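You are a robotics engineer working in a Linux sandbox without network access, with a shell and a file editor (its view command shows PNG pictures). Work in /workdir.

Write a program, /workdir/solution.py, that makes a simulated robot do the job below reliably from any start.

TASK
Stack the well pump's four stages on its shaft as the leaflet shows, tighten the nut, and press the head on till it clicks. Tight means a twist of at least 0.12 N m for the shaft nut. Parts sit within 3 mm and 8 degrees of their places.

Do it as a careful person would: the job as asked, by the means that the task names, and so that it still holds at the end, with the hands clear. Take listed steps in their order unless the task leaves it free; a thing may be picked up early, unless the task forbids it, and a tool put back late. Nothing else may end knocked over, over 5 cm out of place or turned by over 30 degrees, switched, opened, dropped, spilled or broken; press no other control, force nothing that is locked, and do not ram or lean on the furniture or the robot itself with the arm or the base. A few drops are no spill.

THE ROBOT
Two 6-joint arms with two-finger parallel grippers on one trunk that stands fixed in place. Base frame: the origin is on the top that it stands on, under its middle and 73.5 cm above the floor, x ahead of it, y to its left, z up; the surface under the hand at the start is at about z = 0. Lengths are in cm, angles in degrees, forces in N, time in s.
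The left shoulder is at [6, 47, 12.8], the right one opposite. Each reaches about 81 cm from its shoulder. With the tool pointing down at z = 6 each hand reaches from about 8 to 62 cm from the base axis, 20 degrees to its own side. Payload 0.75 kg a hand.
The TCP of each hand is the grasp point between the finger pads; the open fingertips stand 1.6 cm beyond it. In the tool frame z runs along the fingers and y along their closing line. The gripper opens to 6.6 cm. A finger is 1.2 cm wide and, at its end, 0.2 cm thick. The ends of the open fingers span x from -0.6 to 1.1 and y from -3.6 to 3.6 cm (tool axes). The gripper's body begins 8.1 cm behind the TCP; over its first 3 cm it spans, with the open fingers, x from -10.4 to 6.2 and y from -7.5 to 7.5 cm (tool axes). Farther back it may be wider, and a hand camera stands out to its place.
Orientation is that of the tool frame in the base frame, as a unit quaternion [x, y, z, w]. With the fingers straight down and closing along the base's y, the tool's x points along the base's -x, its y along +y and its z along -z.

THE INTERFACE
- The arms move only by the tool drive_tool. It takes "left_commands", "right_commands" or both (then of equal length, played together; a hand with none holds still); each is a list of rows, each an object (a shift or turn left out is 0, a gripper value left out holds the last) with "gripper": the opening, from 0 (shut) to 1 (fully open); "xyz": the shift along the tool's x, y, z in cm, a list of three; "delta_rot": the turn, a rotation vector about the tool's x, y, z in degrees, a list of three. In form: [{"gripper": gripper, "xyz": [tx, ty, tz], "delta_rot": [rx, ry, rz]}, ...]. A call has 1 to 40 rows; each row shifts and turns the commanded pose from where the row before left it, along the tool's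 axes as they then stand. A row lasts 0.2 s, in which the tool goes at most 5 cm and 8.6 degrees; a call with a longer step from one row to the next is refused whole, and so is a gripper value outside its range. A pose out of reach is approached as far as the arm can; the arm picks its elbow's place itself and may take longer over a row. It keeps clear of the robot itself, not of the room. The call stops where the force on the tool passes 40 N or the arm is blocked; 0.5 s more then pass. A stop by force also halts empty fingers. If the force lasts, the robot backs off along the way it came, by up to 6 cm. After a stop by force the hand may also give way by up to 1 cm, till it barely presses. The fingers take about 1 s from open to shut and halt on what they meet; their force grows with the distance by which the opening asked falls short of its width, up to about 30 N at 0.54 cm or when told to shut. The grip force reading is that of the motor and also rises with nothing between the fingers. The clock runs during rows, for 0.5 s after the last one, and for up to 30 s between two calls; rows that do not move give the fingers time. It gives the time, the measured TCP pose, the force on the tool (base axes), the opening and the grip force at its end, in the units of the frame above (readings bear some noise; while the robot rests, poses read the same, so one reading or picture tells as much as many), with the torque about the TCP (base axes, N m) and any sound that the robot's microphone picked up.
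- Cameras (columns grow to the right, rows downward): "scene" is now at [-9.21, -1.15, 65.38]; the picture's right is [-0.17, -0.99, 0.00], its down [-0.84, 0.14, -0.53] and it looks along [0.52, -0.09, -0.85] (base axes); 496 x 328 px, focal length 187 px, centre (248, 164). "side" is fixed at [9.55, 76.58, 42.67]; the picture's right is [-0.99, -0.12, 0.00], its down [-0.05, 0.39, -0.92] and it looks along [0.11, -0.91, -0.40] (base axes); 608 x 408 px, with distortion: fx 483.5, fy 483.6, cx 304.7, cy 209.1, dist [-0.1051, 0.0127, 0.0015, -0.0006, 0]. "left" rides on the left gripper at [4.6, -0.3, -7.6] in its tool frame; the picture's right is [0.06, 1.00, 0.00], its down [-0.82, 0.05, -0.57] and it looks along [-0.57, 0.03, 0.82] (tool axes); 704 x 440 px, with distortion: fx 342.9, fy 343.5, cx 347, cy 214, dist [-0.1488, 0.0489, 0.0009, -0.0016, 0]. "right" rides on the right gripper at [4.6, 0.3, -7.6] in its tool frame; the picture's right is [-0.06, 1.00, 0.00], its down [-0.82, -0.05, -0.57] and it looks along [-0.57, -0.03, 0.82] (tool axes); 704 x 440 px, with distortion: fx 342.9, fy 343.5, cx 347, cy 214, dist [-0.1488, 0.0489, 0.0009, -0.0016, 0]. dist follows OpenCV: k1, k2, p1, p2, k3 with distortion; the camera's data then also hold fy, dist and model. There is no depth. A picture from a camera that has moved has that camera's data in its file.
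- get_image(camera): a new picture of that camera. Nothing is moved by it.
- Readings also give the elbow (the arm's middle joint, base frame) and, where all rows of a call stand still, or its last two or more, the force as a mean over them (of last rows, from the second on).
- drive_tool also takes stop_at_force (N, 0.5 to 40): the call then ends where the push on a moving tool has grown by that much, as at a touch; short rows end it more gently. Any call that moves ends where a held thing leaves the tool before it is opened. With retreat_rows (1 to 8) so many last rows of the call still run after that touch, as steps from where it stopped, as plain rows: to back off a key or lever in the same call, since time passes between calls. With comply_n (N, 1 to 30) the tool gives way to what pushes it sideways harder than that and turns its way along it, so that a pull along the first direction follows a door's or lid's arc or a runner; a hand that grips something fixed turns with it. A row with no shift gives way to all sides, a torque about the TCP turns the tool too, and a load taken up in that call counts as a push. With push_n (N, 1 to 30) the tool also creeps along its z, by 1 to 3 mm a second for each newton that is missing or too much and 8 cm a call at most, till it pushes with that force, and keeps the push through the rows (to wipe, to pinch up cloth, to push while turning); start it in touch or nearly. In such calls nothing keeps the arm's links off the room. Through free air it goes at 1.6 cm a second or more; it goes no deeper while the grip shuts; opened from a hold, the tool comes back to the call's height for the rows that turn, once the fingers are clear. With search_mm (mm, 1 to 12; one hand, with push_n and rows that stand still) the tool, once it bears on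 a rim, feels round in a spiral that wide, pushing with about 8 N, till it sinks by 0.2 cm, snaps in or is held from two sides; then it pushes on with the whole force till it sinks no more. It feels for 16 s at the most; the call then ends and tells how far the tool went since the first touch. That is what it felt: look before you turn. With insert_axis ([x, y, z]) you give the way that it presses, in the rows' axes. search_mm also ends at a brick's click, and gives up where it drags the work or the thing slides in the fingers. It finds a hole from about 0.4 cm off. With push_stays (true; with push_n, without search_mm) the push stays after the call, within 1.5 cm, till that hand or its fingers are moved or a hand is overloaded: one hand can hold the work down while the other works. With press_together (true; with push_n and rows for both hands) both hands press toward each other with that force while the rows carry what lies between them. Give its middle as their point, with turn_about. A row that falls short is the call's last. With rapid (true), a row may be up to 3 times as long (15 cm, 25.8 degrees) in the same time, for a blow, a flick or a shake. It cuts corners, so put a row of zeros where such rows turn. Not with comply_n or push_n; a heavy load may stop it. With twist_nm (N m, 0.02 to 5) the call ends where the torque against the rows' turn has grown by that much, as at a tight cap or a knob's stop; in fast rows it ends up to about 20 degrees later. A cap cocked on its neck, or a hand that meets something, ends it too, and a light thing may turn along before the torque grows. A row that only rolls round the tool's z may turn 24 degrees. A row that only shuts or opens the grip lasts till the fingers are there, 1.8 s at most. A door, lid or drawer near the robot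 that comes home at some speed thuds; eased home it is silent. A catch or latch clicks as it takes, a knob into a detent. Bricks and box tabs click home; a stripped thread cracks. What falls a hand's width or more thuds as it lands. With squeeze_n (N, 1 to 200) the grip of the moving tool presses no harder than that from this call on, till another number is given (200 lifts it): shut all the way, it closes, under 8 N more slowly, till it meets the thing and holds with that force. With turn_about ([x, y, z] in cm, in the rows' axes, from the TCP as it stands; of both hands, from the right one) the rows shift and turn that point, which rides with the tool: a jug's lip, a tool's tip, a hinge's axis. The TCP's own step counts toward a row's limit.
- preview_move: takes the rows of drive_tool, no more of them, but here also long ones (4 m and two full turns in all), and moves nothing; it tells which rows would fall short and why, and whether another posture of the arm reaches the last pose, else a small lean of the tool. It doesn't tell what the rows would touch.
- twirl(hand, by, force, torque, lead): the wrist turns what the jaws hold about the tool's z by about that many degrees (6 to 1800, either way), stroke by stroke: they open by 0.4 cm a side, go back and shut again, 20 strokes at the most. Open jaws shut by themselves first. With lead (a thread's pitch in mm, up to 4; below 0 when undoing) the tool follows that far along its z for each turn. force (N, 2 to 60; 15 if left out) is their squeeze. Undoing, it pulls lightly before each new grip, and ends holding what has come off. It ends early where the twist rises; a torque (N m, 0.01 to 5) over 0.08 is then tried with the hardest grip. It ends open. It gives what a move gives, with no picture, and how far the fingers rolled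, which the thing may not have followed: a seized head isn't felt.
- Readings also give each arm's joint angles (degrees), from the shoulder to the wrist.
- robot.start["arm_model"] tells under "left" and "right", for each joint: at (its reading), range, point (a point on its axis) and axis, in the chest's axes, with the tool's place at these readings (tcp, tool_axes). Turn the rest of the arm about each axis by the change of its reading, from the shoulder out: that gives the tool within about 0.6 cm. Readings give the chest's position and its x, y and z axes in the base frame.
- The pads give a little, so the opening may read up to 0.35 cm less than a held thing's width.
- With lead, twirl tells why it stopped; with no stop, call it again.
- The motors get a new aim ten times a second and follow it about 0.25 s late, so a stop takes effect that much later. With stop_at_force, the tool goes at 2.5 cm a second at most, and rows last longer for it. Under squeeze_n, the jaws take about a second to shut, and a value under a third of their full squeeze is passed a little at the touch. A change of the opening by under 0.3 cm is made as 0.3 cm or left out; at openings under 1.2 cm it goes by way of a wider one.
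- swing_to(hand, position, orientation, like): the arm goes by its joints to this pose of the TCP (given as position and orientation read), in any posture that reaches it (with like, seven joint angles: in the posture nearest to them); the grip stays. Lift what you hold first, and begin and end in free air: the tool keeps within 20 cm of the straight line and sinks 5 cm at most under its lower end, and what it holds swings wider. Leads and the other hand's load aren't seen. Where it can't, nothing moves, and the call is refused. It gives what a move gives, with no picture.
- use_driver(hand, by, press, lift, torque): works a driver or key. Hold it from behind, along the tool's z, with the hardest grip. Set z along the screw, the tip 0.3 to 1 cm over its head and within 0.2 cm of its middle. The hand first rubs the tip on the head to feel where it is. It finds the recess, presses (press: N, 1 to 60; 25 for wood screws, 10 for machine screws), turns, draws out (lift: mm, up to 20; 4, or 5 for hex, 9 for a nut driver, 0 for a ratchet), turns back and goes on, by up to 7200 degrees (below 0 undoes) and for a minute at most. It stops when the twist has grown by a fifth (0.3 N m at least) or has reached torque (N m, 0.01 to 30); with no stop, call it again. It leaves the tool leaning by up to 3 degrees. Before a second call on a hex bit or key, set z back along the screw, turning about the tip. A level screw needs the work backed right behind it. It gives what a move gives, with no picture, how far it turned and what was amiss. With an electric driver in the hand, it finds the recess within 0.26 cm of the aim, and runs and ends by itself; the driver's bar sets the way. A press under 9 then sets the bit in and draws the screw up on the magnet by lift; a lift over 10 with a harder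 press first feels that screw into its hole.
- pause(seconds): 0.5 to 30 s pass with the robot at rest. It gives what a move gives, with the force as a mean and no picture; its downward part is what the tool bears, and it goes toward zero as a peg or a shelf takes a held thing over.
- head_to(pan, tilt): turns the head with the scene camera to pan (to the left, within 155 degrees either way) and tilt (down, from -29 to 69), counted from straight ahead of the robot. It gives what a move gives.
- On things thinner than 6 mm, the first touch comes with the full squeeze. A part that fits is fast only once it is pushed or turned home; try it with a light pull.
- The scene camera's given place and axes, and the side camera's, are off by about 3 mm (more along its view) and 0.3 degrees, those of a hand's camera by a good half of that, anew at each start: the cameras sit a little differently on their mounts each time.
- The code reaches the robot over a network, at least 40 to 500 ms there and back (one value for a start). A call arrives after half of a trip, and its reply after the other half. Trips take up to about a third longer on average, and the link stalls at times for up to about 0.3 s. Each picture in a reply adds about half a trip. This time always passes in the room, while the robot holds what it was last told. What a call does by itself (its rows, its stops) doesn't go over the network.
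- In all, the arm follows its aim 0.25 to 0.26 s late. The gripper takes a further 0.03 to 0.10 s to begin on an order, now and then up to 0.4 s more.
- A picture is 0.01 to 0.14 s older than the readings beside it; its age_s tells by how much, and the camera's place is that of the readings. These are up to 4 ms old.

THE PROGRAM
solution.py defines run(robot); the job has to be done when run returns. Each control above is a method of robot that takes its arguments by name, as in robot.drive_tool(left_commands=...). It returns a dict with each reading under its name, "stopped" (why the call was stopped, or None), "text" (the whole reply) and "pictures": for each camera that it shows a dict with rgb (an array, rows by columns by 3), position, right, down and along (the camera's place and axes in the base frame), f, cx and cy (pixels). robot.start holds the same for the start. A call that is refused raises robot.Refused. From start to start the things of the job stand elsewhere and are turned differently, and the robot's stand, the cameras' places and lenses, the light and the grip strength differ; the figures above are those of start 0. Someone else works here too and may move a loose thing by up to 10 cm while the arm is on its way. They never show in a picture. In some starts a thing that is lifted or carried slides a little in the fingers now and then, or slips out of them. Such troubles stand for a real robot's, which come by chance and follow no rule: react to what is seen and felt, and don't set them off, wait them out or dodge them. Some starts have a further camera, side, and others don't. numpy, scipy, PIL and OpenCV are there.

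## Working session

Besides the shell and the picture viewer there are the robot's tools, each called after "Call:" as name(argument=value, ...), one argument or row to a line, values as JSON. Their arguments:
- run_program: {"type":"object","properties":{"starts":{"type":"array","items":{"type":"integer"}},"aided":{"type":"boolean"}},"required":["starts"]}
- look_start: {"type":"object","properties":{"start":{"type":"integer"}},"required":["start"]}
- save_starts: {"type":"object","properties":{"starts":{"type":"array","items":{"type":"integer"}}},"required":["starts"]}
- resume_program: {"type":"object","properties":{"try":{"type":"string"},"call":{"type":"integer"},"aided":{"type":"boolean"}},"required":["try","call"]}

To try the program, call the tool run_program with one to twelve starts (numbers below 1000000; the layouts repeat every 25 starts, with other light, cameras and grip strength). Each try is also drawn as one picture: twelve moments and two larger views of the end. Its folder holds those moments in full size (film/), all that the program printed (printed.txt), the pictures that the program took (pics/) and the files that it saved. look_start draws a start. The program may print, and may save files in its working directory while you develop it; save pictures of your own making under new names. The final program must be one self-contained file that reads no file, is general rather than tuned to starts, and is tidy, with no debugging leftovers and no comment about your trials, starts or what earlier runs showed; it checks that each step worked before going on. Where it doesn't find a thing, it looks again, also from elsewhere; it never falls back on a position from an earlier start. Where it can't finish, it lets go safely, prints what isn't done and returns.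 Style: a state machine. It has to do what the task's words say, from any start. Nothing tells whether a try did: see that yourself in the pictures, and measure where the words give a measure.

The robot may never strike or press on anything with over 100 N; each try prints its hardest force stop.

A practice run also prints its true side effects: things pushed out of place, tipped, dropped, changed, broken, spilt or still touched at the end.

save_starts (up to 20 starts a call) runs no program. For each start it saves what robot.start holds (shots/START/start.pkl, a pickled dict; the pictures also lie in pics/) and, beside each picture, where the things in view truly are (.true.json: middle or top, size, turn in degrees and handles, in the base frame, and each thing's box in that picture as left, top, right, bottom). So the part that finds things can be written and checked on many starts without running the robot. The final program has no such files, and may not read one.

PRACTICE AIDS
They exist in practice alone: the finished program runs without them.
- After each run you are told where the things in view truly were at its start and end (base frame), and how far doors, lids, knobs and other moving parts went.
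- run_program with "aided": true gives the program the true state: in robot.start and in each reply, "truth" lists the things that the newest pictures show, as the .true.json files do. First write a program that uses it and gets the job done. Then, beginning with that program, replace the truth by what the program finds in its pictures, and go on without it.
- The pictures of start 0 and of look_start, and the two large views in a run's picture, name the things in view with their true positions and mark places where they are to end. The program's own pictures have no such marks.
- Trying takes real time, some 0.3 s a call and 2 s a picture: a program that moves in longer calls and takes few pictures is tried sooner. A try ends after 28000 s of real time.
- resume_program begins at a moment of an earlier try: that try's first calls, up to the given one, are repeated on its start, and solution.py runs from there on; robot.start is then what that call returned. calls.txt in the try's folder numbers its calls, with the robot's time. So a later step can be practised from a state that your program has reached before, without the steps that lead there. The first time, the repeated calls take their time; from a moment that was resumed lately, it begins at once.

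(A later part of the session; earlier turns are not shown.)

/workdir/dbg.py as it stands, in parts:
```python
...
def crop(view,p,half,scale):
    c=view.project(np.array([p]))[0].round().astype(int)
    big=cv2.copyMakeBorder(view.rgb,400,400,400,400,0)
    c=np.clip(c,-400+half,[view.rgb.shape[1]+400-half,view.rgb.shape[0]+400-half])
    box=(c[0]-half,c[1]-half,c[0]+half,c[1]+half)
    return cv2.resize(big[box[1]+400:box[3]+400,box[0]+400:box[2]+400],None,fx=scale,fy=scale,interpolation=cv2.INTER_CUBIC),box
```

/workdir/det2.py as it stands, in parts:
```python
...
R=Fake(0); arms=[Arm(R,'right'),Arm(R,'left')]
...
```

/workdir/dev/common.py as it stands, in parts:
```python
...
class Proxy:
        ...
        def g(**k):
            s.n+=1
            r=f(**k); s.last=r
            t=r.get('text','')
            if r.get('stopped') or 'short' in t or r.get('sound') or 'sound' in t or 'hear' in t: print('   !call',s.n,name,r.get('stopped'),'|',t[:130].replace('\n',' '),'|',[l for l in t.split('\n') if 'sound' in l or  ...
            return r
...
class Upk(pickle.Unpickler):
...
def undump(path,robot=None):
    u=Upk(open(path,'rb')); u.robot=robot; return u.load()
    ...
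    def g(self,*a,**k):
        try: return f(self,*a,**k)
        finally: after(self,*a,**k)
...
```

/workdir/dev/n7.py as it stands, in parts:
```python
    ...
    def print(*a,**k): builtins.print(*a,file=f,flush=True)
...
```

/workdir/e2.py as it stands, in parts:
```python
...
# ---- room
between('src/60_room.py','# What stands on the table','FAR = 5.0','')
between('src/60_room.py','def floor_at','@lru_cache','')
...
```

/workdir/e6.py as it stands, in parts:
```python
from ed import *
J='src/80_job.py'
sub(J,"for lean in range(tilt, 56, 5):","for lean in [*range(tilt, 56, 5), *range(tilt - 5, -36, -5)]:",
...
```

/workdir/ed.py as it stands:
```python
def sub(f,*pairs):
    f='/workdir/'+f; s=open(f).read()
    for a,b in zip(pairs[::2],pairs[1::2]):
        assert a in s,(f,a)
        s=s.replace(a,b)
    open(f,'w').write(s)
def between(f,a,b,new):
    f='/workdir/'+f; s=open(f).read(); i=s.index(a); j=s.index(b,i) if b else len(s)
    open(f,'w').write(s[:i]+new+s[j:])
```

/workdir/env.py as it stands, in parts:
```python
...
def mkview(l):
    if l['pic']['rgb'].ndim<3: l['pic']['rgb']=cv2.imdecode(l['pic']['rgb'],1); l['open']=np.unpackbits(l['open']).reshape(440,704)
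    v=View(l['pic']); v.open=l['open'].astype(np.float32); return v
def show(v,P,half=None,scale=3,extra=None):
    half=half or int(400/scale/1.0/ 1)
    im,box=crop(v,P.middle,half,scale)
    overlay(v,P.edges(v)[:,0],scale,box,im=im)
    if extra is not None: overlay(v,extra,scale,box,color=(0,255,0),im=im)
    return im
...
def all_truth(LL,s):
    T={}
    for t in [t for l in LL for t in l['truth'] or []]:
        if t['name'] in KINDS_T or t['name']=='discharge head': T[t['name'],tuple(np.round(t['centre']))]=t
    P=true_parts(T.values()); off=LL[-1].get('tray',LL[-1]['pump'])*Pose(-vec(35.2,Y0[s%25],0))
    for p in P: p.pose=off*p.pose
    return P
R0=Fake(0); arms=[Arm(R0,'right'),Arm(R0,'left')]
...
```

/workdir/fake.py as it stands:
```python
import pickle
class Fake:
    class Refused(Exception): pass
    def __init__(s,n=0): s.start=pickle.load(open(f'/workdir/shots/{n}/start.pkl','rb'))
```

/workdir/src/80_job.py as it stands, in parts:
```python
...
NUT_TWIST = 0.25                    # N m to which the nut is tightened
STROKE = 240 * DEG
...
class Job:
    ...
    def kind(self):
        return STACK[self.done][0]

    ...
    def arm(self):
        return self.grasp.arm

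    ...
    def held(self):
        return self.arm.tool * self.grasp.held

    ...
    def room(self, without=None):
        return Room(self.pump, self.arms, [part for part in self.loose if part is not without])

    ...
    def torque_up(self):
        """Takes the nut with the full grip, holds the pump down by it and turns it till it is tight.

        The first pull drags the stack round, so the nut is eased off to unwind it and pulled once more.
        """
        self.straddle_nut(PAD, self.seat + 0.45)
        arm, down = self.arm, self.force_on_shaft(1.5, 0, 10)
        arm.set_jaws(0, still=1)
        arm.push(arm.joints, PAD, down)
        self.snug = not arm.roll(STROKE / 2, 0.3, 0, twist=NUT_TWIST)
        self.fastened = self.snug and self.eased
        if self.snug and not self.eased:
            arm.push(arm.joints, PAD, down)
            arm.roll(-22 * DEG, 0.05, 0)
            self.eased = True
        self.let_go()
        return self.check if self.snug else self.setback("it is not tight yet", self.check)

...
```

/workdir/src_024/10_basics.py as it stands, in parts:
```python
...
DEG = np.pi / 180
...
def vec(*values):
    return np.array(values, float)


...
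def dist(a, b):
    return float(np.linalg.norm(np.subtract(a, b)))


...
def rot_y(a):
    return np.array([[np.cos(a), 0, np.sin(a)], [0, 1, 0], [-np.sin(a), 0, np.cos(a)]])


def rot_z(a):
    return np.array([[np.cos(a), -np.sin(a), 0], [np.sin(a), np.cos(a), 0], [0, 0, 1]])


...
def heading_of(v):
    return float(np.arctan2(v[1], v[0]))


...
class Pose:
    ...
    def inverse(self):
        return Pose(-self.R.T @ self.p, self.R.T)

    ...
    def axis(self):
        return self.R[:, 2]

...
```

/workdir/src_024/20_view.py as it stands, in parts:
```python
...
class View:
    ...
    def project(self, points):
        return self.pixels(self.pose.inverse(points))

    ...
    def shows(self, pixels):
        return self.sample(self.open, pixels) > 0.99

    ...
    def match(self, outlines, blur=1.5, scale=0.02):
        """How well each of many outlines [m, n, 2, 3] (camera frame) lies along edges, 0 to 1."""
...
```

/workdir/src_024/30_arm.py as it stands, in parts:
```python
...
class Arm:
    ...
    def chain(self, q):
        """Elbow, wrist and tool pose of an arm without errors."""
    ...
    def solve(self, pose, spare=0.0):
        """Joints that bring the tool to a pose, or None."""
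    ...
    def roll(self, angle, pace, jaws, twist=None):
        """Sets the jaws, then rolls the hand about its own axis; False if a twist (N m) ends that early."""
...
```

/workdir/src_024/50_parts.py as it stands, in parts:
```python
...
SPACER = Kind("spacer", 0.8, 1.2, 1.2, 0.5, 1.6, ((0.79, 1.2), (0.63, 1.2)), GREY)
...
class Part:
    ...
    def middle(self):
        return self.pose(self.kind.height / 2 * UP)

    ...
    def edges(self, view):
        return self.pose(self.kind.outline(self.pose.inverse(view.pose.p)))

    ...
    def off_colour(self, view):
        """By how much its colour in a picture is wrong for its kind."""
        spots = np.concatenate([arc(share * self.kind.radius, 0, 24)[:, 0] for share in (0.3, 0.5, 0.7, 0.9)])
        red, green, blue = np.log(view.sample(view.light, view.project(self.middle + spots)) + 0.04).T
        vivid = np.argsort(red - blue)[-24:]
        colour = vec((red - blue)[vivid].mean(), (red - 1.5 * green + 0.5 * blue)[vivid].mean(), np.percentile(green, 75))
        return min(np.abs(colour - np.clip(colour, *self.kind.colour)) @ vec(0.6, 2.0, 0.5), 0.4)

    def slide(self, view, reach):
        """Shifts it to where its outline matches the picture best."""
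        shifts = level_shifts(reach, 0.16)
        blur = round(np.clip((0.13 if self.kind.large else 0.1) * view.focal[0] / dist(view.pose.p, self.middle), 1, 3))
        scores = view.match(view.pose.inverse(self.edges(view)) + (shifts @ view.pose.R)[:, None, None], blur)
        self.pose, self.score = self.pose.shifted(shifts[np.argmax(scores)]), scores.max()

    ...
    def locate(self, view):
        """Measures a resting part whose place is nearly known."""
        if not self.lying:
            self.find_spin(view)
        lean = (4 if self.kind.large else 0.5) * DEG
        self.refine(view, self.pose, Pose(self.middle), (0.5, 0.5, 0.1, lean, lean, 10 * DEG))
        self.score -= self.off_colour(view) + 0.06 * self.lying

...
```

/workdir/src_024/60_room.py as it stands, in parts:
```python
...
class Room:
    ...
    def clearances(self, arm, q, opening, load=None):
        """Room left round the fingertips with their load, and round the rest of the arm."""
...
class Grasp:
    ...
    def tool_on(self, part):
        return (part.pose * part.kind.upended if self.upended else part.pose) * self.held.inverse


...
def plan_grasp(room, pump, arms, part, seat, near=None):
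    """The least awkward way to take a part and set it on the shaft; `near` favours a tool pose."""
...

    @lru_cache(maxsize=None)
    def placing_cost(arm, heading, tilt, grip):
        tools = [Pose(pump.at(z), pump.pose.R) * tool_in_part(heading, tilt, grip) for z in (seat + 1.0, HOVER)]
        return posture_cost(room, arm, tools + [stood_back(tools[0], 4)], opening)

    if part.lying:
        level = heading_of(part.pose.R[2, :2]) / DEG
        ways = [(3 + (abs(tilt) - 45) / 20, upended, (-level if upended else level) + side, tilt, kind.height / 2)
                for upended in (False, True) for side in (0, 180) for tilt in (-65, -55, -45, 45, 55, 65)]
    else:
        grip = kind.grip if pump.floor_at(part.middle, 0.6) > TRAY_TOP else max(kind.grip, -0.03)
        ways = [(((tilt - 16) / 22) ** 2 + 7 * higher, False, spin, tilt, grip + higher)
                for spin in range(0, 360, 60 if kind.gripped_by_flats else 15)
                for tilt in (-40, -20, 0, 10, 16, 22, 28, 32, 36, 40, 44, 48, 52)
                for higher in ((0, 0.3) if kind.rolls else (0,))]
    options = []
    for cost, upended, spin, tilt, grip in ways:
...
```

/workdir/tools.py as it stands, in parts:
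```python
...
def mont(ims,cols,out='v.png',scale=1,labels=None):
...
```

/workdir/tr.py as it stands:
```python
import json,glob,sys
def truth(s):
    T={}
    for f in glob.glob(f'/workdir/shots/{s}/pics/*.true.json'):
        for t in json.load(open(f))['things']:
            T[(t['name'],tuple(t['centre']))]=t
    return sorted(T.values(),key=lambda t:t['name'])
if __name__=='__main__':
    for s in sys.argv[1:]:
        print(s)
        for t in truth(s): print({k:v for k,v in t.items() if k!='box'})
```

```bash
cd /workdir && python3 - <<'E'
from ed import *
sub('src/80_job.py','self.snug = not arm.roll(STROKE / 2, 0.3, 0, twist=NUT_TWIST)','self.snug = not arm.roll(STROKE / 2, 0.3, 0, twist=NUT_TWIST - 0.01 * self.setbacks)')
E
grep -h "open .* force" runs/024_start*/log.txt | awk '{print $4}' | sort -n | sed -n '1p;10p;50p;100p;150p;$p'; sed -n '/choose 10/,$p' runs/024_start102/log.txt | cut -c1-220 | head -70; cat env.py dry.py
```

```text
25.7
26.0
32.6
32.9
33.1
33.7
[366] t=0 real=1390 choose 10
Step 11, spacer: it cannot be reached
[366] t=0 real=1390 survey 10
    examine spa(54.7,-3.8,0.6)0.35 -> spaL(54.6,-3.9,0.8)0.38 
    spi(49.4,-18.0,2.3)0.76 bus(21.3,25.9,2.0)0.68 spaL(54.6,-3.9,0.8)0.38 hea(50.9,-38.6,3.0)0.71 dif(16.6,-31.1,1.4)0.56 nut(26.1,-27.7,2.0)0.88 was(33.2,20.9,2.1)0.92 looks 30
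[371] t=0 real=1408 choose 10
Step 11, spacer: it cannot be reached
[371] t=0 real=1408 survey 10
    examine spa(54.8,-3.3,0.6)0.39 -> spaL(53.3,-3.7,0.8)0.38 
    spi(49.4,-18.0,2.3)0.76 bus(21.3,25.9,2.0)0.68 spaL(53.3,-3.7,0.8)0.38 hea(50.9,-38.6,3.0)0.71 dif(16.6,-31.1,1.4)0.56 nut(26.1,-27.7,2.0)0.88 was(33.2,20.9,2.1)0.92 looks 32
[375] t=0 real=1419 choose 10
[376] t=666 real=1424 inspect 10
    examine spaL(53.3,-3.7,0.8)0.38 -> spaL(54.3,-3.8,0.7)0.49 
Step 11, spacer: this arm cannot take it
   spacer right mid [54.3  -3.84  0.71] yaw 87 lean 89.9 sc 0.49 tooltilt -65
[378] t=0 real=1432 choose 10
Step 11, spacer: it cannot be reached
[378] t=0 real=1432 survey 10
    examine spaL(54.1,-5.2,0.8)0.36 -> 
    examine spaL(53.4,-19.2,0.8)0.36 -> 
    examine spaL(25.3,13.6,2.6)0.34 -> 
Step 11, spacer: it was not found
    spi(49.5,-18.0,2.4)0.82 bus(21.3,25.9,2.0)0.68 hea(50.8,-38.7,3.0)0.76 dif(16.6,-31.0,1.3)0.59 nut(26.2,-27.7,2.0)0.92 was(33.2,20.9,2.1)0.92 looks 76
[472] t=0 real=1698 survey 10
    examine spaL(53.2,-3.5,0.8)0.44 -> 
    examine spaL(34.9,4.5,2.6)0.44 -> 
    examine spaL(25.3,13.6,2.6)0.38 -> 
    examine spaL(35.9,2.4,2.6)0.34 -> 
Step 11, spacer: it was not found
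    spi(49.5,-18.0,2.4)0.82 bus(21.3,25.9,2.0)0.68 hea(50.8,-38.7,3.0)0.76 dif(16.2,-31.2,1.4)0.69 nut(26.2,-27.7,2.0)0.92 was(33.2,20.9,2.1)0.92 nutL(54.8,-39.3,0.7)0.36 looks 116
[557] t=0 real=1928 survey 10
    examine spaL(54.6,-4.0,0.8)0.37 -> spaL(54.5,-3.9,0.8)0.41 
    spi(49.5,-18.0,2.4)0.82 bus(21.3,25.9,2.0)0.68 spaL(54.5,-3.9,0.8)0.41 hea(50.8,-38.7,3.0)0.76 dif(16.2,-31.2,1.4)0.69 nut(26.2,-27.7,2.0)0.92 was(33.2,20.9,2.1)0.92 nutL(54.8,-39.3,0.7)0.36 looks 118
[562] t=0 real=1943 choose 10
Step 11, spacer: it cannot be reached
[562] t=0 real=1943 survey 10
    examine spaL(54.5,-3.9,0.8)0.34 -> spaL(54.6,-3.9,0.8)0.37 
    spi(49.5,-18.0,2.4)0.82 bus(21.3,25.9,2.0)0.68 spaL(54.6,-3.9,0.8)0.37 hea(50.8,-38.7,3.0)0.76 dif(16.2,-31.2,1.4)0.69 nut(26.2,-27.7,2.0)0.92 was(33.2,20.9,2.1)0.92 nutL(54.8,-39.3,0.7)0.36 looks 121
[568] t=0 real=1963 choose 10
Step 11, spacer: it cannot be reached
[568] t=0 real=1963 survey 10
    examine spa(54.7,-3.5,0.6)0.38 -> spaL(53.3,-3.6,0.8)0.43 
    spi(49.5,-18.0,2.4)0.82 bus(21.3,25.9,2.0)0.68 spaL(53.3,-3.6,0.8)0.43 hea(50.8,-38.7,3.0)0.76 dif(16.2,-31.2,1.4)0.69 nut(26.2,-27.7,2.0)0.92 was(33.2,20.9,2.1)0.92 nutL(54.8,-39.3,0.7)0.36 looks 123
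[572] t=0 real=1975 choose 10
[573] t=1056 real=1980 inspect 10
    examine spaL(53.3,-3.6,0.8)0.43 -> spaL(54.4,-3.9,0.7)0.48 
Step 11, spacer: this arm cannot take it
   spacer right mid [54.35 -3.85  0.69] yaw 87 lean 89.9 sc 0.48 tooltilt -65
[575] t=0 real=1988 choose 10
Step 11, spacer: it cannot be reached
[575] t=0 real=1988 give_up 10
Not done: spacer, diffuser, bush, spider, washer, nut, head.
END done 10 real 1996 ['10spa/choose: it cannot be reached', '10spa/choose: it cannot be reached', '10spa/inspect: this arm cannot take it', '10spa/choose: it cannot be reached', '10spa/survey: it was not found', '10spa/
import sys,glob
exec(''.join(open(f).read() for f in sorted(glob.glob('/workdir/src/*.py'))))
exec(open('/workdir/dev/common.py').read())
from fake import Fake
from tools import *; from dbg import *
def mkview(l):
    if l['pic']['rgb'].ndim<3: l['pic']['rgb']=cv2.imdecode(l['pic']['rgb'],1); l['open']=np.unpackbits(l['open']).reshape(440,704)
    v=View(l['pic']); v.open=l['open'].astype(np.float32); return v
def show(v,P,half=None,scale=3,extra=None):
    half=half or int(400/scale/1.0/ 1)
    im,box=crop(v,P.middle,half,scale)
    overlay(v,P.edges(v)[:,0],scale,box,im=im)
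    if extra is not None: overlay(v,extra,scale,box,color=(0,255,0),im=im)
    return im
from tr import truth
import collections
Y0={s:y for y,ss in {-15:(14,22),-10:(0,1,2,3,5,7,9,17,20,21,23,24),-5:(16,),0:(4,8,10,11,12,13,15,18),5:(6,19)}.items() for s in ss}
def all_truth(LL,s):
    T={}
    for t in [t for l in LL for t in l['truth'] or []]:
        if t['name'] in KINDS_T or t['name']=='discharge head': T[t['name'],tuple(np.round(t['centre']))]=t
    P=true_parts(T.values()); off=LL[-1].get('tray',LL[-1]['pump'])*Pose(-vec(35.2,Y0[s%25],0))
    for p in P: p.pose=off*p.pose
    return P
R0=Fake(0); arms=[Arm(R0,'right'),Arm(R0,'left')]
def mkpump(l,s):
    if 'leaflet' in l: p=Pump(l.get('tray',l['pump']),l['leaflet']); p.pose=l['pump']; p.built=l['done']; return p
    p=find_pump(View(Fake(s%25).start['pictures']['scene'])); return Pump(l['pump'],l['pump']*p.pose.inverse*p.leaflet)
"""kinematic dry run: arms follow exactly; vision stubbed"""
exec(open('/workdir/env.py').read())
class Dry(Fake):
    def __init__(s,n):
        Fake.__init__(s,n); s.t=0; s.n=0; s.last=s.start; s.strokes=0
def dry_drive(self,aims,jaws=None,**o):
    last=self.chain(self.aim)[2]; job=self.robot.job
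    for a in aims:
        p=self.chain(a)[2]; d=p.offset_from(last); last=p
        assert np.linalg.norm(d[:3])<=5 and (np.linalg.norm(d[3:])<=8.6*DEG or NOW['state'] in('tighten','torque_up')),('long row',d)
    roll=np.abs(aims[-1]-self.aim)[:5].max()<1e-9 and len(aims)>3 and abs(aims[-1]-self.aim)[5]>0.5
    if roll: self.joints=self.joints+(aims[-1]-self.aim); self.target=self.joints
    else: self.joints=self.target.copy()
    self.aim=aims[-1].copy()
    self.robot.t+=0.5+0.2*len(aims); self.robot.n+=1
    if jaws is not None: self.opening=max(np.ravel(jaws)[-1],job.kind.width-0.2)
    if NOW['state']=='press': self.heard='snap'
    self.twist=0.3
    if NOW['state']=='lower' and job.held.p[2]<LANDING.get(job.kind,job.seat): self.joints=self.solve(job.tool_for(LANDING.get(job.kind,job.seat)),-1)
    if 'twist_nm' in o:
        self.robot.strokes+=1
        if self.robot.strokes>7: raise Stopped('torque')
    return self.reply
Arm.drive=dry_drive
Arm.rest=lambda self:None
def dry_look(self):
    self.robot.pics+=1; v=View(self.robot.start['pictures'][self.side],self.camera_at(self.joints)); v.joints,v.opening=self.joints,self.opening; self.mask_fingers(v); return v
Arm.look=dry_look
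def ok(self,*a): self.score=0.9
Part.locate=Part.locate_held=Part.refine=Part.slide=ok
Pump.find_tip=lambda self,*a:self.pose.p
def sight(self,arm,*a): arm.sightings.append(0)
Pump.sight=sight
def ff(self,v): self.finger_fit=1
Arm.find_fingers=ff
Pump.follow=lambda *a,**k:True
def find_parts(view,pump,room,middle,reach,suspect=None):
    if suspect: return [suspect]
    return [Part(p.kind,p.pose,0.7) for p in TRUE if dist(p.middle,view.pose.p)<42 and dist(p.middle[:2],middle[:2])<reach and view.shows(view.project(p.pose(p.kind.cloud()))).mean()>0.75]
def find_on_shaft(view,pump,kind,seat): return Part(kind,Pose(pump.at(17.7 if kind is NUT and not job.fastened else seat)))
import builtins
if __name__=='__main__':
  for s in map(int,sys.argv[1:]):
    TRUE=true_parts(truth(s))
    if s==2:
        for p in TRUE:
            if p.lying: m=p.middle; R=rot_y(np.pi/2)@rot_z(np.pi/2); p.pose=Pose(m-0.6*R[:,2],R); print(m)
    if 1:pass
    pass; y0=Y0[s%25]; R=Dry(s); R.pics=0; job=Job(R); R.job=NOW["job"]=job; t0=time.time()
    if not any(p.kind is HEAD for p in TRUE): TRUE.append(Part(HEAD,Pose(vec(35.2+18,y0-28,0.6)) if s in(10,11) else Pose(vec(35.2+12,y0-38,1.2))))
    p=find_pump(View(R.start['pictures']['scene'])); P=Pose(vec(35.2,y0,0)); job.pump=Pump(P,P*p.pose.inverse*p.leaflet)
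    Job.seek_pump=lambda self:self.calibrate
    state=job.clear_view; out=[]; _p=builtins.print; print=lambda *a,**k:None
    while state:
        if state.__name__=='choose' and not job.known(job.kind): out.append(job.kind.name[:3]+':none'); state=job.next_part; continue
        try:
            name=NOW['state']=state.__name__; n=R.pics; sb=job.setbacks; state=state()
            if name=='survey': out.append(f'survey{R.pics-n}({len(job.loose)}/{len(TRUE)})'+str([(p.kind.name,p.middle.round(1)) for p in TRUE if all(dist(p.middle,q.middle)>.1 for q in job.loose)]))
            if name=='pick': g=job.grasp; out.append(f"{job.kind.name[:1]}{g.arm.side[0]}{np.arctan2(-g.held.R[0,2],-g.held.R[2,2])/DEG:.0f}")
            if name=='tighten': out.append('T%s%.0f'%(job.arm.side[0],np.arccos(-job.arm.tool.axis[2])/DEG))
            if job.setbacks>sb: raise Trouble('setback')
        except Trouble as t:
            out.append(f'!!{name}:{job.kind.name}:{t}{job.part.middle.round(1)}'); state=job.next_part
    print=_p; print(s,y0,' '.join(out),'sim %.0f calls %d pics %d cpu %.0f'%(R.t,R.n,R.pics,time.time()-t0),flush=True)
```

```bash
cd /workdir && cat > q13.py <<'E'
from env import *
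L=undump('runs/024_start102/log.pkl')
TP=[p for p in all_truth(L[:60],102) if p.kind is SPACER and p.lying]; t=TP[0]
print([x for l in L for x in l['truth'] or [] if x['name']=='steel spacer' and x['centre'][0]>53 and x['centre'][2]<1][0])
print('true in my frame',t.middle, 'pump',L[-1]['pump'].p,'leaflet',L[-1]['leaflet'].p,heading_of(L[-1]['leaflet'].R[:,0])/DEG)
ims=[]
for i,l in enumerate(L):
    if l['done']==10 and dist(l['pic']['position'],t.middle)<24:
        v=mkview(l)
        if v.shows(v.project(t.middle)):
            im,box=crop(v,t.middle,50,4); ims.append(im); print(i,l['state'],l['pic']['position'].round(1))
mont(ims[:12],4)
E
cat dbg.py tools.py | head -40; OMP_NUM_THREADS=1 python3 q13.py
```

```text
import cv2,numpy as np
def overlay(view,pts,scale=3,box=None,color=(255,0,0),im=None,pad=25):
    uv=view.project(pts) if pts.shape[-1]==3 else pts
    uv=uv.reshape(-1,2)
    H,W=view.rgb.shape[:2]
    if box is None:
        lo=np.clip(uv.min(0)-pad,0,[W-10,H-10]).astype(int); hi=np.clip(uv.max(0)+pad,10,[W,H]).astype(int); box=(*lo,*hi)
    if im is None: im=cv2.resize(view.rgb[box[1]:box[3],box[0]:box[2]],None,fx=scale,fy=scale,interpolation=cv2.INTER_CUBIC)
    for p in (uv-box[:2]+.5)*scale-.5:
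        if np.all(np.abs(p)<1e4): cv2.circle(im,(int(p[0]*16),int(p[1]*16)),16,color,-1,cv2.LINE_AA,4)
    return im
def crop(view,p,half,scale):
    c=view.project(np.array([p]))[0].round().astype(int)
    big=cv2.copyMakeBorder(view.rgb,400,400,400,400,0)
    c=np.clip(c,-400+half,[view.rgb.shape[1]+400-half,view.rgb.shape[0]+400-half])
    box=(c[0]-half,c[1]-half,c[0]+half,c[1]+half)
    return cv2.resize(big[box[1]+400:box[3]+400,box[0]+400:box[2]+400],None,fx=scale,fy=scale,interpolation=cv2.INTER_CUBIC),box
import cv2,numpy as np,pickle
def mont(ims,cols,out='v.png',scale=1,labels=None):
    h=max(i.shape[0] for i in ims); w=max(i.shape[1] for i in ims)
    rows=(len(ims)+cols-1)//cols
    H,W=int(h*scale),int(w*scale)
    M=np.zeros((rows*H,cols*W,3),np.uint8)
    for k,i in enumerate(ims):
        if i.ndim==2: i=np.dstack([i]*3)
        i=np.clip(i,0,255).astype(np.uint8)
        j=cv2.resize(i,(int(i.shape[1]*scale),int(i.shape[0]*scale)),interpolation=cv2.INTER_CUBIC if scale>1 else cv2.INTER_AREA)
        if labels: cv2.putText(j,str(labels[k]),(3,14),0,0.5,(255,255,0),1)
        M[k//cols*H:k//cols*H+j.shape[0],k%cols*W:k%cols*W+j.shape[1]]=j
    cv2.imwrite('/workdir/'+out,M[...,::-1])
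def load(p): return pickle.load(open(p,'rb'))
{'name': 'steel spacer', 'centre': [53.5, -3.3, 0.8], 'size': [1.6, 1.6, 1.2], 'yaw': -93.0, 'tilt': 90, 'foot_top_z': [-0.2, 1.8]}
true in my frame [54.42645906 -3.86368954  0.8       ] pump [ 36.56840159 -10.18998675   0.        ] leaflet [ 56.07257812 -11.61145633   0.        ] 0.5709661089120105Traceback (most recent call last):
  File "/workdir/q13.py", line 10, in <module>
    if v.shows(v.project(t.middle)):
       ~~~~~~~^^^^^^^^^^^^^^^^^^^^^
  File "<string>", line 222, in shows
  File "<string>", line 218, in sample
IndexError: tuple index out of range
```

```bash
cd /workdir && sed -i 's/v.shows(v.project(t.middle))/v.shows(v.project(t.middle[None]))[0]/' q13.py && OMP_NUM_THREADS=1 python3 q13.py; cat src/20_view.py
```

```text
{'name': 'steel spacer', 'centre': [53.5, -3.3, 0.8], 'size': [1.6, 1.6, 1.2], 'yaw': -93.0, 'tilt': 90, 'foot_top_z': [-0.2, 1.8]}
true in my frame [54.42645906 -3.86368954  0.8       ] pump [ 36.56840159 -10.18998675   0.        ] leaflet [ 56.07257812 -11.61145633   0.        ] 0.5709661089120105
71 survey [39.9  0.6 16.3]
73 survey [50.7 12.  16.2]
74 inspect [43.1 -3.3 11.5]
76 survey [39.3 -0.6 16.4]
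120 survey [50.2  9.3 16.9]
160 survey [45.5  6.  16.8]
163 survey [39.5  0.4 16.5]
165 survey [50.8 11.6 16.1]
166 inspect [43.2 -3.3 11.8]
# ---------------------------------------------------------------- pictures

@dataclass
class Fit:
    x: np.ndarray
    information: np.ndarray
    support: float          # share of the visible outline that lies on an edge
    seen: int               # number of outline points in view


class View:
    """A picture with its lens and its camera's pose; measures outlines against its edges."""

    def __init__(self, picture, pose=None):
        self.rgb = np.asarray(picture["rgb"])
        self.focal = vec(picture["f"], picture.get("fy", picture["f"]))
        self.centre = vec(picture["cx"], picture["cy"])
        self.lens = np.asarray(picture.get("dist", np.zeros(5)), float)
        axes = np.array([picture["right"], picture["down"], picture["along"]], float).T
        self.pose = pose or Pose(np.array(picture["position"], float), axes)
        self.open = np.zeros(self.rgb.shape[:2], np.float32)
        self.open[3:-3, 3:-3] = 1
        self.light = self.rgb * np.float32(0.65 / np.percentile(self.rgb.max(2), 90))
        self.slopes = {}

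    def pixels(self, points):
        """Pixels of points given in the camera's frame."""
        depth = np.maximum(points[..., 2], 1e-3)
        x, y = np.clip(points[..., 0] / depth, -2, 2), np.clip(points[..., 1] / depth, -2, 2)
        k, rr = self.lens, x * x + y * y
        gain = 1 + rr * (k[0] + rr * (k[1] + rr * k[4]))
        return np.stack([x * gain + 2 * k[2] * x * y + k[3] * (rr + 2 * x * x),
                         y * gain + k[2] * (rr + 2 * y * y) + 2 * k[3] * x * y], -1) * self.focal + self.centre

    def project(self, points):
        return self.pixels(self.pose.inverse(points))

    def ground(self, pixels, z):
        """The world points at height z that these pixels show."""
        matrix = np.array([[self.focal[0], 0, self.centre[0]], [0, self.focal[1], self.centre[1]], [0, 0, 1]])
        flat = cv2.undistortPoints(np.reshape(pixels, (-1, 1, 2)).astype(float), matrix, self.lens)[:, 0]
        rays = np.c_[flat, np.ones(len(flat))] @ self.pose.R.T
        return self.pose.p + rays * ((z - self.pose.p[2]) / np.minimum(rays[:, 2:], -1e-3))

    @staticmethod
    def sample(image, pixels):
        shape = pixels.shape[:-1]
        where = pixels.reshape(shape[0], -1, 2).astype(np.float32)
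        return cv2.remap(image, where, None, cv2.INTER_LINEAR).reshape(shape + image.shape[2:])

    def shows(self, pixels):
        return self.sample(self.open, pixels) > 0.99

    def mask(self, points):
        """Leaves out what lies within the hull of some world points."""
        local = self.pose.inverse(points)
        if np.any(local[:, 2] > 1):
            cv2.fillConvexPoly(self.open, cv2.convexHull(self.pixels(local[local[:, 2] > 1]).round().astype(np.int32)), 0)

    def slope(self, pixels, blur):
        """Colour gradients along x and y, and the gain that evens out dark and bright places."""
        if blur not in self.slopes:
            soft = cv2.GaussianBlur(self.light, (0, 0), blur)
            self.slopes[blur] = [cv2.Scharr(soft, -1, 1, 0), cv2.Scharr(soft, -1, 0, 1),
                                 np.float32(np.hypot(blur, 1) / 80) / np.sqrt(soft.mean(2) + 0.01)]
        return [self.sample(g, pixels) for g in self.slopes[blur]]

    @staticmethod
    def normals(pixels):
        return unit(pixels[..., 1, :] - pixels[..., 0, :])[..., ::-1] * vec(1, -1)

    def match(self, outlines, blur=1.5, scale=0.02):
        """How well each of many outlines [m, n, 2, 3] (camera frame) lies along edges, 0 to 1."""
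        scores = []
        for first in range(0, len(outlines), 2000):
            pixels = self.pixels(outlines[first:first + 2000].astype(np.float32))
            n, at = self.normals(pixels).astype(np.float32), pixels[..., 0, :]
            gx, gy, gain = self.slope(at, blur)
            across = gain * np.linalg.norm(gx * n[..., :1] + gy * n[..., 1:], axis=-1)
            along = gain * np.linalg.norm(gx * n[..., 1:] - gy * n[..., :1], axis=-1)
            visible = self.shows(at)
            value = np.maximum(across - along, 0) / (across + scale) * visible
            scores.append(value.sum(1) / np.maximum(visible.sum(1), 0.6 * visible.shape[1]))
        return np.concatenate(scores)

    def nearest_edges(self, at, n, reach):
        """Distance along n to the best edge within reach, and that edge's strength."""
        t = np.arange(-reach - 1, reach + 1.01, 0.5)
        gx, gy, gain = self.slope(at[:, None] + t[:, None] * n[:, None], 0.7)
        s = np.linalg.norm(gx * n[:, None, :1] + gy * n[:, None, 1:], axis=-1)
        peaks = np.zeros_like(s)
        peaks[:, 2:-2] = (gain * s)[:, 2:-2] * (s[:, 2:-2] >= s[:, 1:-3]) * (s[:, 2:-2] > s[:, 3:-1])
        best = np.clip(np.argmax(peaks * np.exp(-(t / reach) ** 2), 1), 2, len(t) - 3)
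        rows = np.arange(len(at))
        a, b, c = s[rows, best - 2], s[rows, best], s[rows, best + 2]
        return t[best] + np.clip(0.5 * (a - c) / np.minimum(a - 2 * b + c, -1e-6), -0.5, 0.5), peaks[rows, best]

    def fit(self, outline, x, spread, reaches=(4, 3, 2, 2, 1.5), faint=0.01):
        """Moves outline(x) (camera frame) onto the edges; x is expected within `spread` of zero."""
        x, prior = np.array(x, float), np.diag(np.asarray(spread, float) ** -2)
        for reach in reaches:
            pixels = self.pixels(outline(x))
            at, n = pixels[:, 0], self.normals(pixels)
            visible = self.shows(at)
            gap, strength = self.nearest_edges(at, n, reach)
            _, J = jacobian(lambda z: (self.pixels(outline(z)[:, 0]) * n).sum(1), x)
            trust = visible * (strength > faint) * strength / (strength + faint) / 0.5 ** 2
            step = np.zeros(len(x))
            for width in (reach / 2, reach / 4, reach / 4):
                weight = trust / (1 + ((gap - J @ step) / width) ** 2) ** 1.5
                information = J.T @ (J * weight[:, None])
                step = np.linalg.solve(information + prior, J.T @ (weight * gap) - prior @ x)
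            x += step
        hits = (trust > 0) & (np.abs(gap - J @ step) < 0.7)
        return Fit(x, information, hits.sum() / max(visible.sum(), 1), int(visible.sum()))
```

View /workdir/v.png

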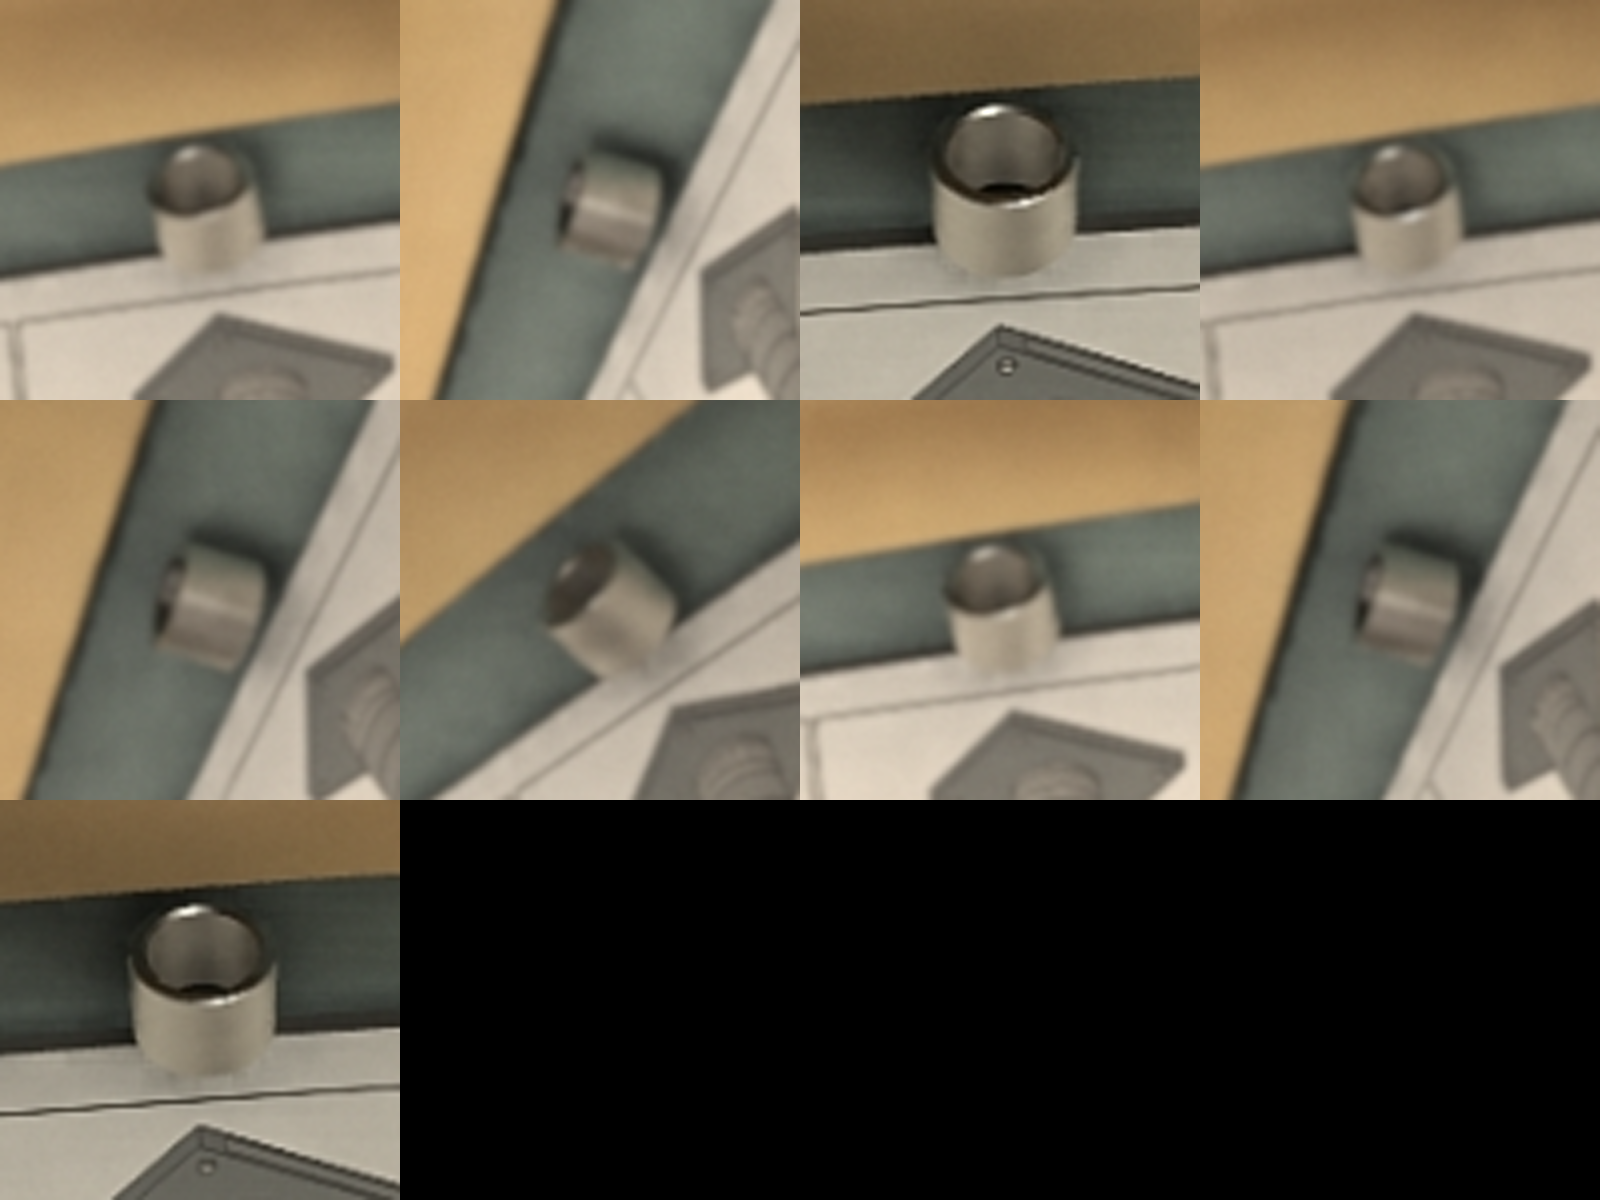

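```bash
cd /workdir && cat > q14.py <<'E'
from env import *
L=undump('runs/024_start102/log.pkl')
R=rot_z(-2*DEG)@rot_y(np.pi/2)@rot_z(np.pi/2); m=vec(54.45,-3.87,0.8)
ims=[]
for i in (71,73,74,76,120,160,163,166):
    l=L[i]; v=mkview(l); P=Part(SPACER,Pose(m-0.6*R[:,2],R)); P.slide(v,0.4); P.locate(v)
    e=v.pose.inverse(P.edges(v)); 
    print(i,P.middle.round(2),'sc %.2f sharp %.2f col %.2f'%(P.score,v.match(e[None],1.0)[0],P.off_colour(v)))
    ims.append(show(v,P,40,5))
mont(ims,4)
E
OMP_NUM_THREADS=1 python3 q14.py
```

```text
71 [54.61 -3.86  0.8 ] sc 0.38 sharp 0.38 col 0.00
73 [54.55 -3.57  0.76] sc 0.35 sharp 0.39 col 0.00
74 [54.3  -3.84  0.72] sc 0.51 sharp 0.48 col 0.00
76 [54.51 -3.81  0.83] sc 0.34 sharp 0.35 col 0.00
120 [54.49 -3.94  0.81] sc 0.54 sharp 0.46 col 0.00
160 [54.51 -3.88  0.83] sc 0.40 sharp 0.43 col 0.00
163 [54.57 -3.9   0.82] sc 0.38 sharp 0.35 col 0.00
166 [54.33 -3.85  0.71] sc 0.47 sharp 0.48 col 0.00
```

View /workdir/v.png

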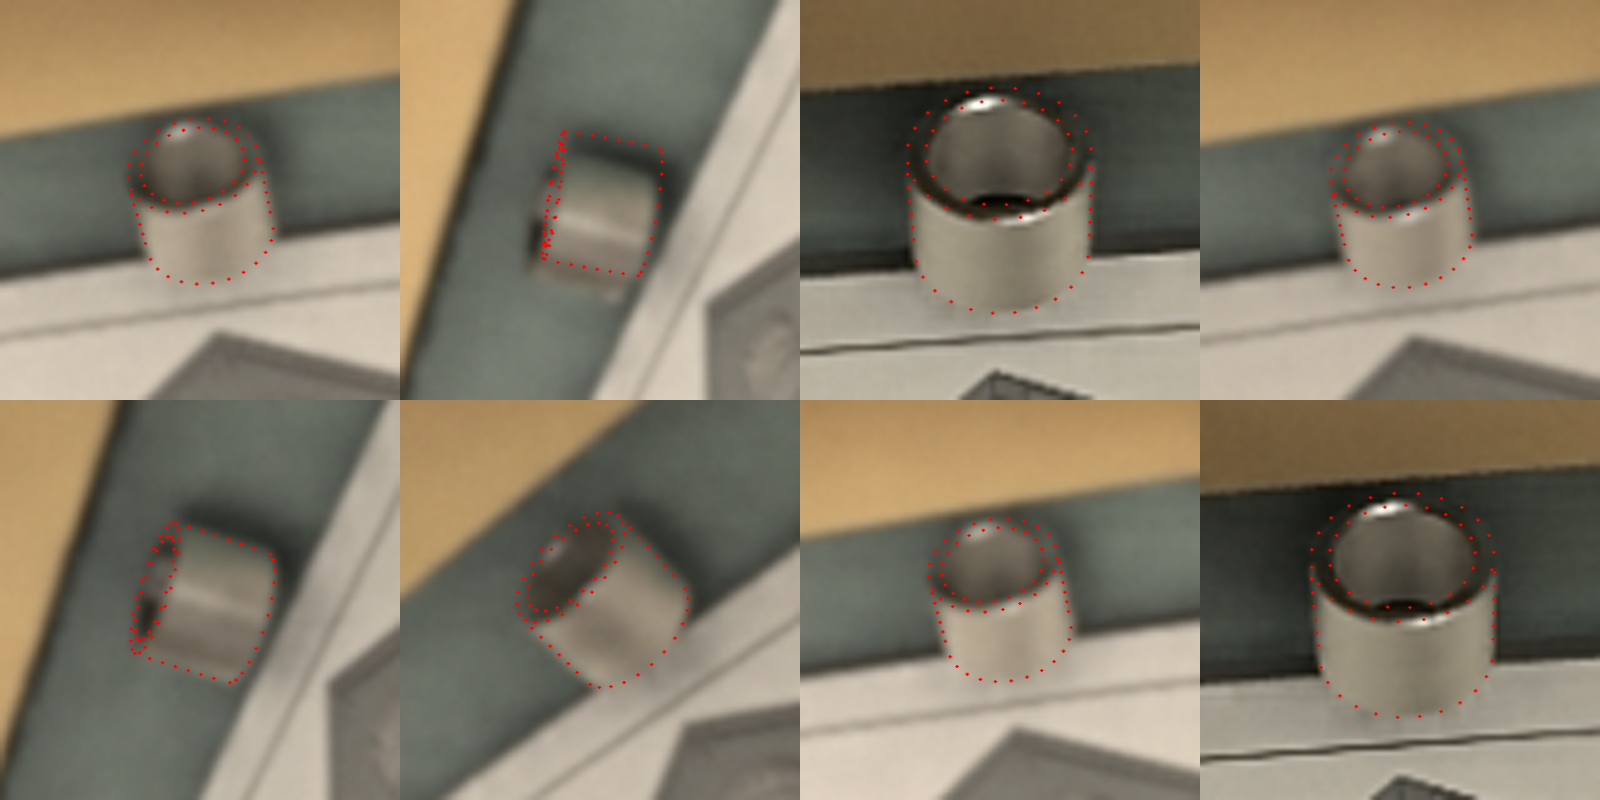

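```bash
cd /workdir && python3 - <<'E'
from ed import *
sub('src/60_room.py','''        ways = [(3 + (abs(tilt) - 45) / 20, upended, (-level if upended else level) + side, tilt, kind.height / 2)
                for upended in (False, True) for side in (0, 180) for tilt in (-65, -55, -45, 45, 55, 65)]''',
'''        ways = [(3 + abs(tilt - 45) / 20 + abs(roll) / 10, upended, (-level if upended else level) + side + roll,
                 sign * tilt, kind.height / 2)
                for upended in (False, True) for side in (0, 180) for roll in (0, -8, 8, -16, 16, -24, 24)
                for sign in (-1, 1) for tilt in (37, 45, 52, 59, 66)]''')
E
cat > q15.py <<'E'
from env import *
import multiprocessing as mp
def case(a):
    s,seed=a
    job,_,_=undump('runs/024_start102/'+[f for f in sorted(os.listdir('runs/024_start102')) if 'choose_10' in f][0],R0)
    rng=np.random.default_rng(seed); pump=job.pump
    R=rot_z(rng.normal(-3,3)*DEG)@rot_y(np.pi/2)@rot_z(np.pi/2); m=vec(54.45,-3.87,0.8)+rng.normal(0,0.1,3)*vec(1,1,0)
    if seed:
        for arm in job.arms: arm.errors[:9]=rng.normal(0,1,9)*np.r_[DEG*vec(.7,.4,.4,2.5,2.5,2.5),.7,.7,.3]
    P=Part(SPACER,Pose(m-0.6*R[:,2],R)); job.loose=[p for p in job.loose if p.kind is not SPACER]
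    t=time.time(); c,g=plan_grasp(job.room(),pump,job.arms,P,job.seat)
    if g is None: return seed,None,time.time()-t
    T=g.tool_on(P); q=g.arm.solve(T)
    return seed,round(c,1),g.arm.side,'axis',T.axis.round(2),'y',T.R[:,1].round(2),'tilt %.0f'%(np.arctan2(-g.held.R[0,2],-g.held.R[2,2])/DEG),np.round(job.room().clearances(g.arm,q,2.7),2),round(dist(g.arm.chain(q)[1],g.arm.shoulder),1),round(time.time()-t,1)
with mp.Pool(2) as p:
    for r in p.map(case,[(2,k) for k in range(16)]): print(*r)
E
OMP_NUM_THREADS=1 python3 q15.py; grep -h "pump \[" runs/02[45]_start*/log.txt | cut -c1-260 | sed 's/array//g; s/  */ /g'
```

```text
0 8.8 right axis [ 0.41  0.11 -0.9 ] y [0.05 0.99 0.14] tilt -66 [0.08 1.22] 57.9 0.5
1 6.4 right axis [ 0.51 -0.02 -0.86] y [0.03 1.   0.  ] tilt -59 [0.27 0.31] 57.6 0.4
2 6.4 right axis [ 0.51 -0.02 -0.86] y [0.04 1.   0.  ] tilt -59 [0.27 0.35] 57.6 0.4
3 8.5 right axis [ 0.4   0.15 -0.9 ] y [-0.05  0.99  0.14] tilt -66 [0.08 1.22] 56.9 0.4
4 7.8 right axis [ 0.41 -0.04 -0.91] y [-0.09 -1.   -0.  ] tilt 66 [0.3  0.24] 58.6 0.5
5 9.0 right axis [ 0.42  0.09 -0.9 ] y [0.09 0.99 0.14] tilt -66 [0.08 1.22] 58.1 0.4
6 6.0 right axis [ 0.52  0.   -0.86] y [-0.  1.  0.] tilt -59 [0.27 0.67] 58.0 0.4
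7 8.7 right axis [ 0.41  0.11 -0.9 ] y [0.05 0.99 0.14] tilt -66 [0.08 1.22] 57.1 0.4
8 9.6 right axis [ 0.42  0.07 -0.9 ] y [0.14 0.98 0.14] tilt -66 [0.08 0.39] 57.4 0.4
9 6.5 right axis [ 0.51 -0.05 -0.86] y [0.09 1.   0.  ] tilt -59 [0.27 0.44] 58.5 0.4
10 9.1 right axis [ 0.42  0.08 -0.9 ] y [0.11 0.98 0.14] tilt -66 [0.08 1.22] 58.5 0.4
11 8.0 right axis [ 0.41 -0.02 -0.91] y [-0.05 -1.   -0.  ] tilt 66 [0.3  0.06] 58.7 0.4
12 6.6 right axis [ 0.51 -0.03 -0.86] y [0.05 1.   0.  ] tilt -59 [0.27 0.23] 57.9 0.4
13 5.9 right axis [ 0.51  0.02 -0.86] y [-0.04  1.    0.  ] tilt -59 [0.27 0.55] 57.2 0.3
14 5.8 right axis [ 0.41 -0.01 -0.91] y [0.02 1.   0.  ] tilt -66 [0.3  0.93] 58.4 0.3
15 8.8 right axis [ 0.42  0.07 -0.9 ] y [0.13 0.98 0.14] tilt -66 [0.08 1.22] 57.7 0.4
 pump [35.37 -9.72 0. ] [(6, ([ 1.1, 0. , -0. , -3.4, 4. , 0.6]), ([ 1.5, 0.5, -0.4])), (6, ([ 0. , -0.4, -0.2, 0.1, 0.2, 0. ]), ([ 0. , 0.2, -0.4]))]
 pump [ 36.12 -10.53 0. ] [(6, ([-0.2, 0.4, 0.1, -0.5, -2.5, 5. ]), ([-0.1, -0.3, 0.1])), (6, ([-0.4, -0.2, -0.3, 1.1, 1.5, -3.4]), ([ 1.3, -0.6, -0.3]))]
 pump [35.46 -9.98 0. ] [(6, ([-0.4, -0. , -0.1, -0.4, 0. , 0.5]), ([-0.2, 0.3, -0.1])), (6, ([-1. , -0.3, 0. , 0.4, 0. , -0.5]), ([ 1.1, 0.3, -0.2]))]
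 pump [35.91 -9.43 0. ] [(6, ([ 0.2, 0.1, -0.1, 0.7, -0.9, 1.7]), ([0.5, 0.3, 0.1])), (6, ([ 0.5, -0.3, 0.2, -0.5, -0.7, 2.8]), ([ 0.3, 0.4, -0.1]))]
 pump [ 35.49 -10.03 0. ] [(6, ([-0.2, 0.1, -0.3, 0. , -0.4, 0.5]), ([-0.1, 0.1, -0.1])), (6, ([ 0.9, -0.6, -0.3, -3.9, 3.6, -2. ]), ([ 1.8, 0.5, -0.5]))]
 pump [34.71 0.26 0. ] [(6, ([-0.3, -0.6, 0.2, 1.7, 1.4, 4. ]), ([ 0.2, 0.1, -0.2])), (6, ([-0.2, -0.1, 0.2, 1. , 1.2, 1.5]), ([-0.2, 0.1, -0.1]))]
 pump [35.03 0.41 0. ] [(6, ([ 0.2, -0.6, 0.7, 1.8, -0.6, -3.9]), ([ 0.6, -0.1, 0.1])), (6, ([ 0.6, -0.2, 0.2, -0.8, 0.7, -1.3]), ([-0.1, 0.2, -0. ]))]
 pump [ 34.92 -14.47 0. ] [(6, ([ 0.9, -0.2, 0.1, -2.7, -0.3, 1.3]), ([-0.3, 0.7, -0.2])), (6, ([-0. , -0.2, 0.2, 1.8, -0.3, 0.3]), ([-0.9, 0.1, -0.2]))]
 pump [35.43 -4.99 0. ] [(6, ([ 0.6, -0.4, -0.1, 0.7, -0.9, -0.2]), ([ 0.3, -0.4, -0.2])), (6, ([ 0.5, -0.2, -0.7, -1. , -0.3, -0.9]), ([-0.4, 0. , -0.2]))]
 pump [ 35.39 -10.4 0. ] [(6, ([ 1.5, -0.1, 0.1, -3.5, -0.6, -3.2]), ([ 0.3, -0.4, -0.2])), (6, ([-0.5, 0.2, 0.1, 3.2, -0.2, 1.4]), ([-0.4, -1. , 0. ]))]
 pump [ 35.77 -15.04 0. ] [(6, ([ 0. , 0.2, -0.4, -1. , -1.8, 0.8]), ([-0.4, 0.2, -0.1])), (6, ([-0.2, -0.2, 0.2, 1. , -2.3, 2.1]), ([-0. , -0.2, -0.1]))]
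 pump [35. -9.16 0. ] [(6, ([-0. , -0.2, -0. , 1.5, -0.5, 1.3]), ([-0.2, 0.6, -0.1])), (6, ([ 0.6, -0. , 0.3, -1. , 2.1, -2.8]), ([ 0.3, 0.7, -0.1]))]
 pump [35.37 -9.72 0. ] [(6, ([ 1. , 0.1, -0.1, -3.4, 4. , 0.5]), ([ 1.4, 0.6, -0.3])), (6, ([-0.1, -0.4, -0.2, 0.1, 0.2, -0.1]), ([ 0.1, 0.2, -0.3]))]
 pump [35.46 -9.98 0. ] [(6, ([-0.5, -0.1, -0.1, -0.4, 0.1, 0.5]), ([-0.2, 0.4, -0.1])), (6, ([-0.8, -0.2, 0.1, 0.3, -0. , -0.4]), ([ 1. , 0.3, -0.1]))]
 pump [ 35.49 -10.03 0. ] [(6, ([-0.3, 0.1, -0.3, 0. , -0.4, 0.5]), ([-0.2, 0.1, -0.1])), (6, ([ 0.9, -0.6, -0.2, -3.9, 3.5, -1.9]), ([ 1.7, 0.4, -0.4]))]
 pump [34.97 0.39 0. ] [(6, ([ 0.1, -0.6, 0.6, 1.8, -0.6, -4. ]), ([ 0.4, -0.1, -0.1])), (6, ([ 0.6, -0.3, 0.2, -0.8, 0.7, -1.2]), ([-0.2, 0.2, -0.1]))]
 pump [35.38 -5.01 0. ] [(6, ([ 0.3, -0.4, -0.2, 0.7, -0.9, -0.3]), ([ 0.1, -0.3, -0.2])), (6, ([ 0.2, -0.2, -0.6, -1. , -0.4, -1. ]), ([-0.3, 0.1, -0.2]))]
 pump [ 35.34 -10.39 0. ] [(6, ([ 1.4, -0.2, 0.2, -3.5, -0.5, -3.2]), ([ 0.2, -0.3, -0.2])), (6, ([-0.7, 0. , 0.1, 3.2, -0.1, 1.4]), ([-0.2, -0.9, -0.1]))]
```

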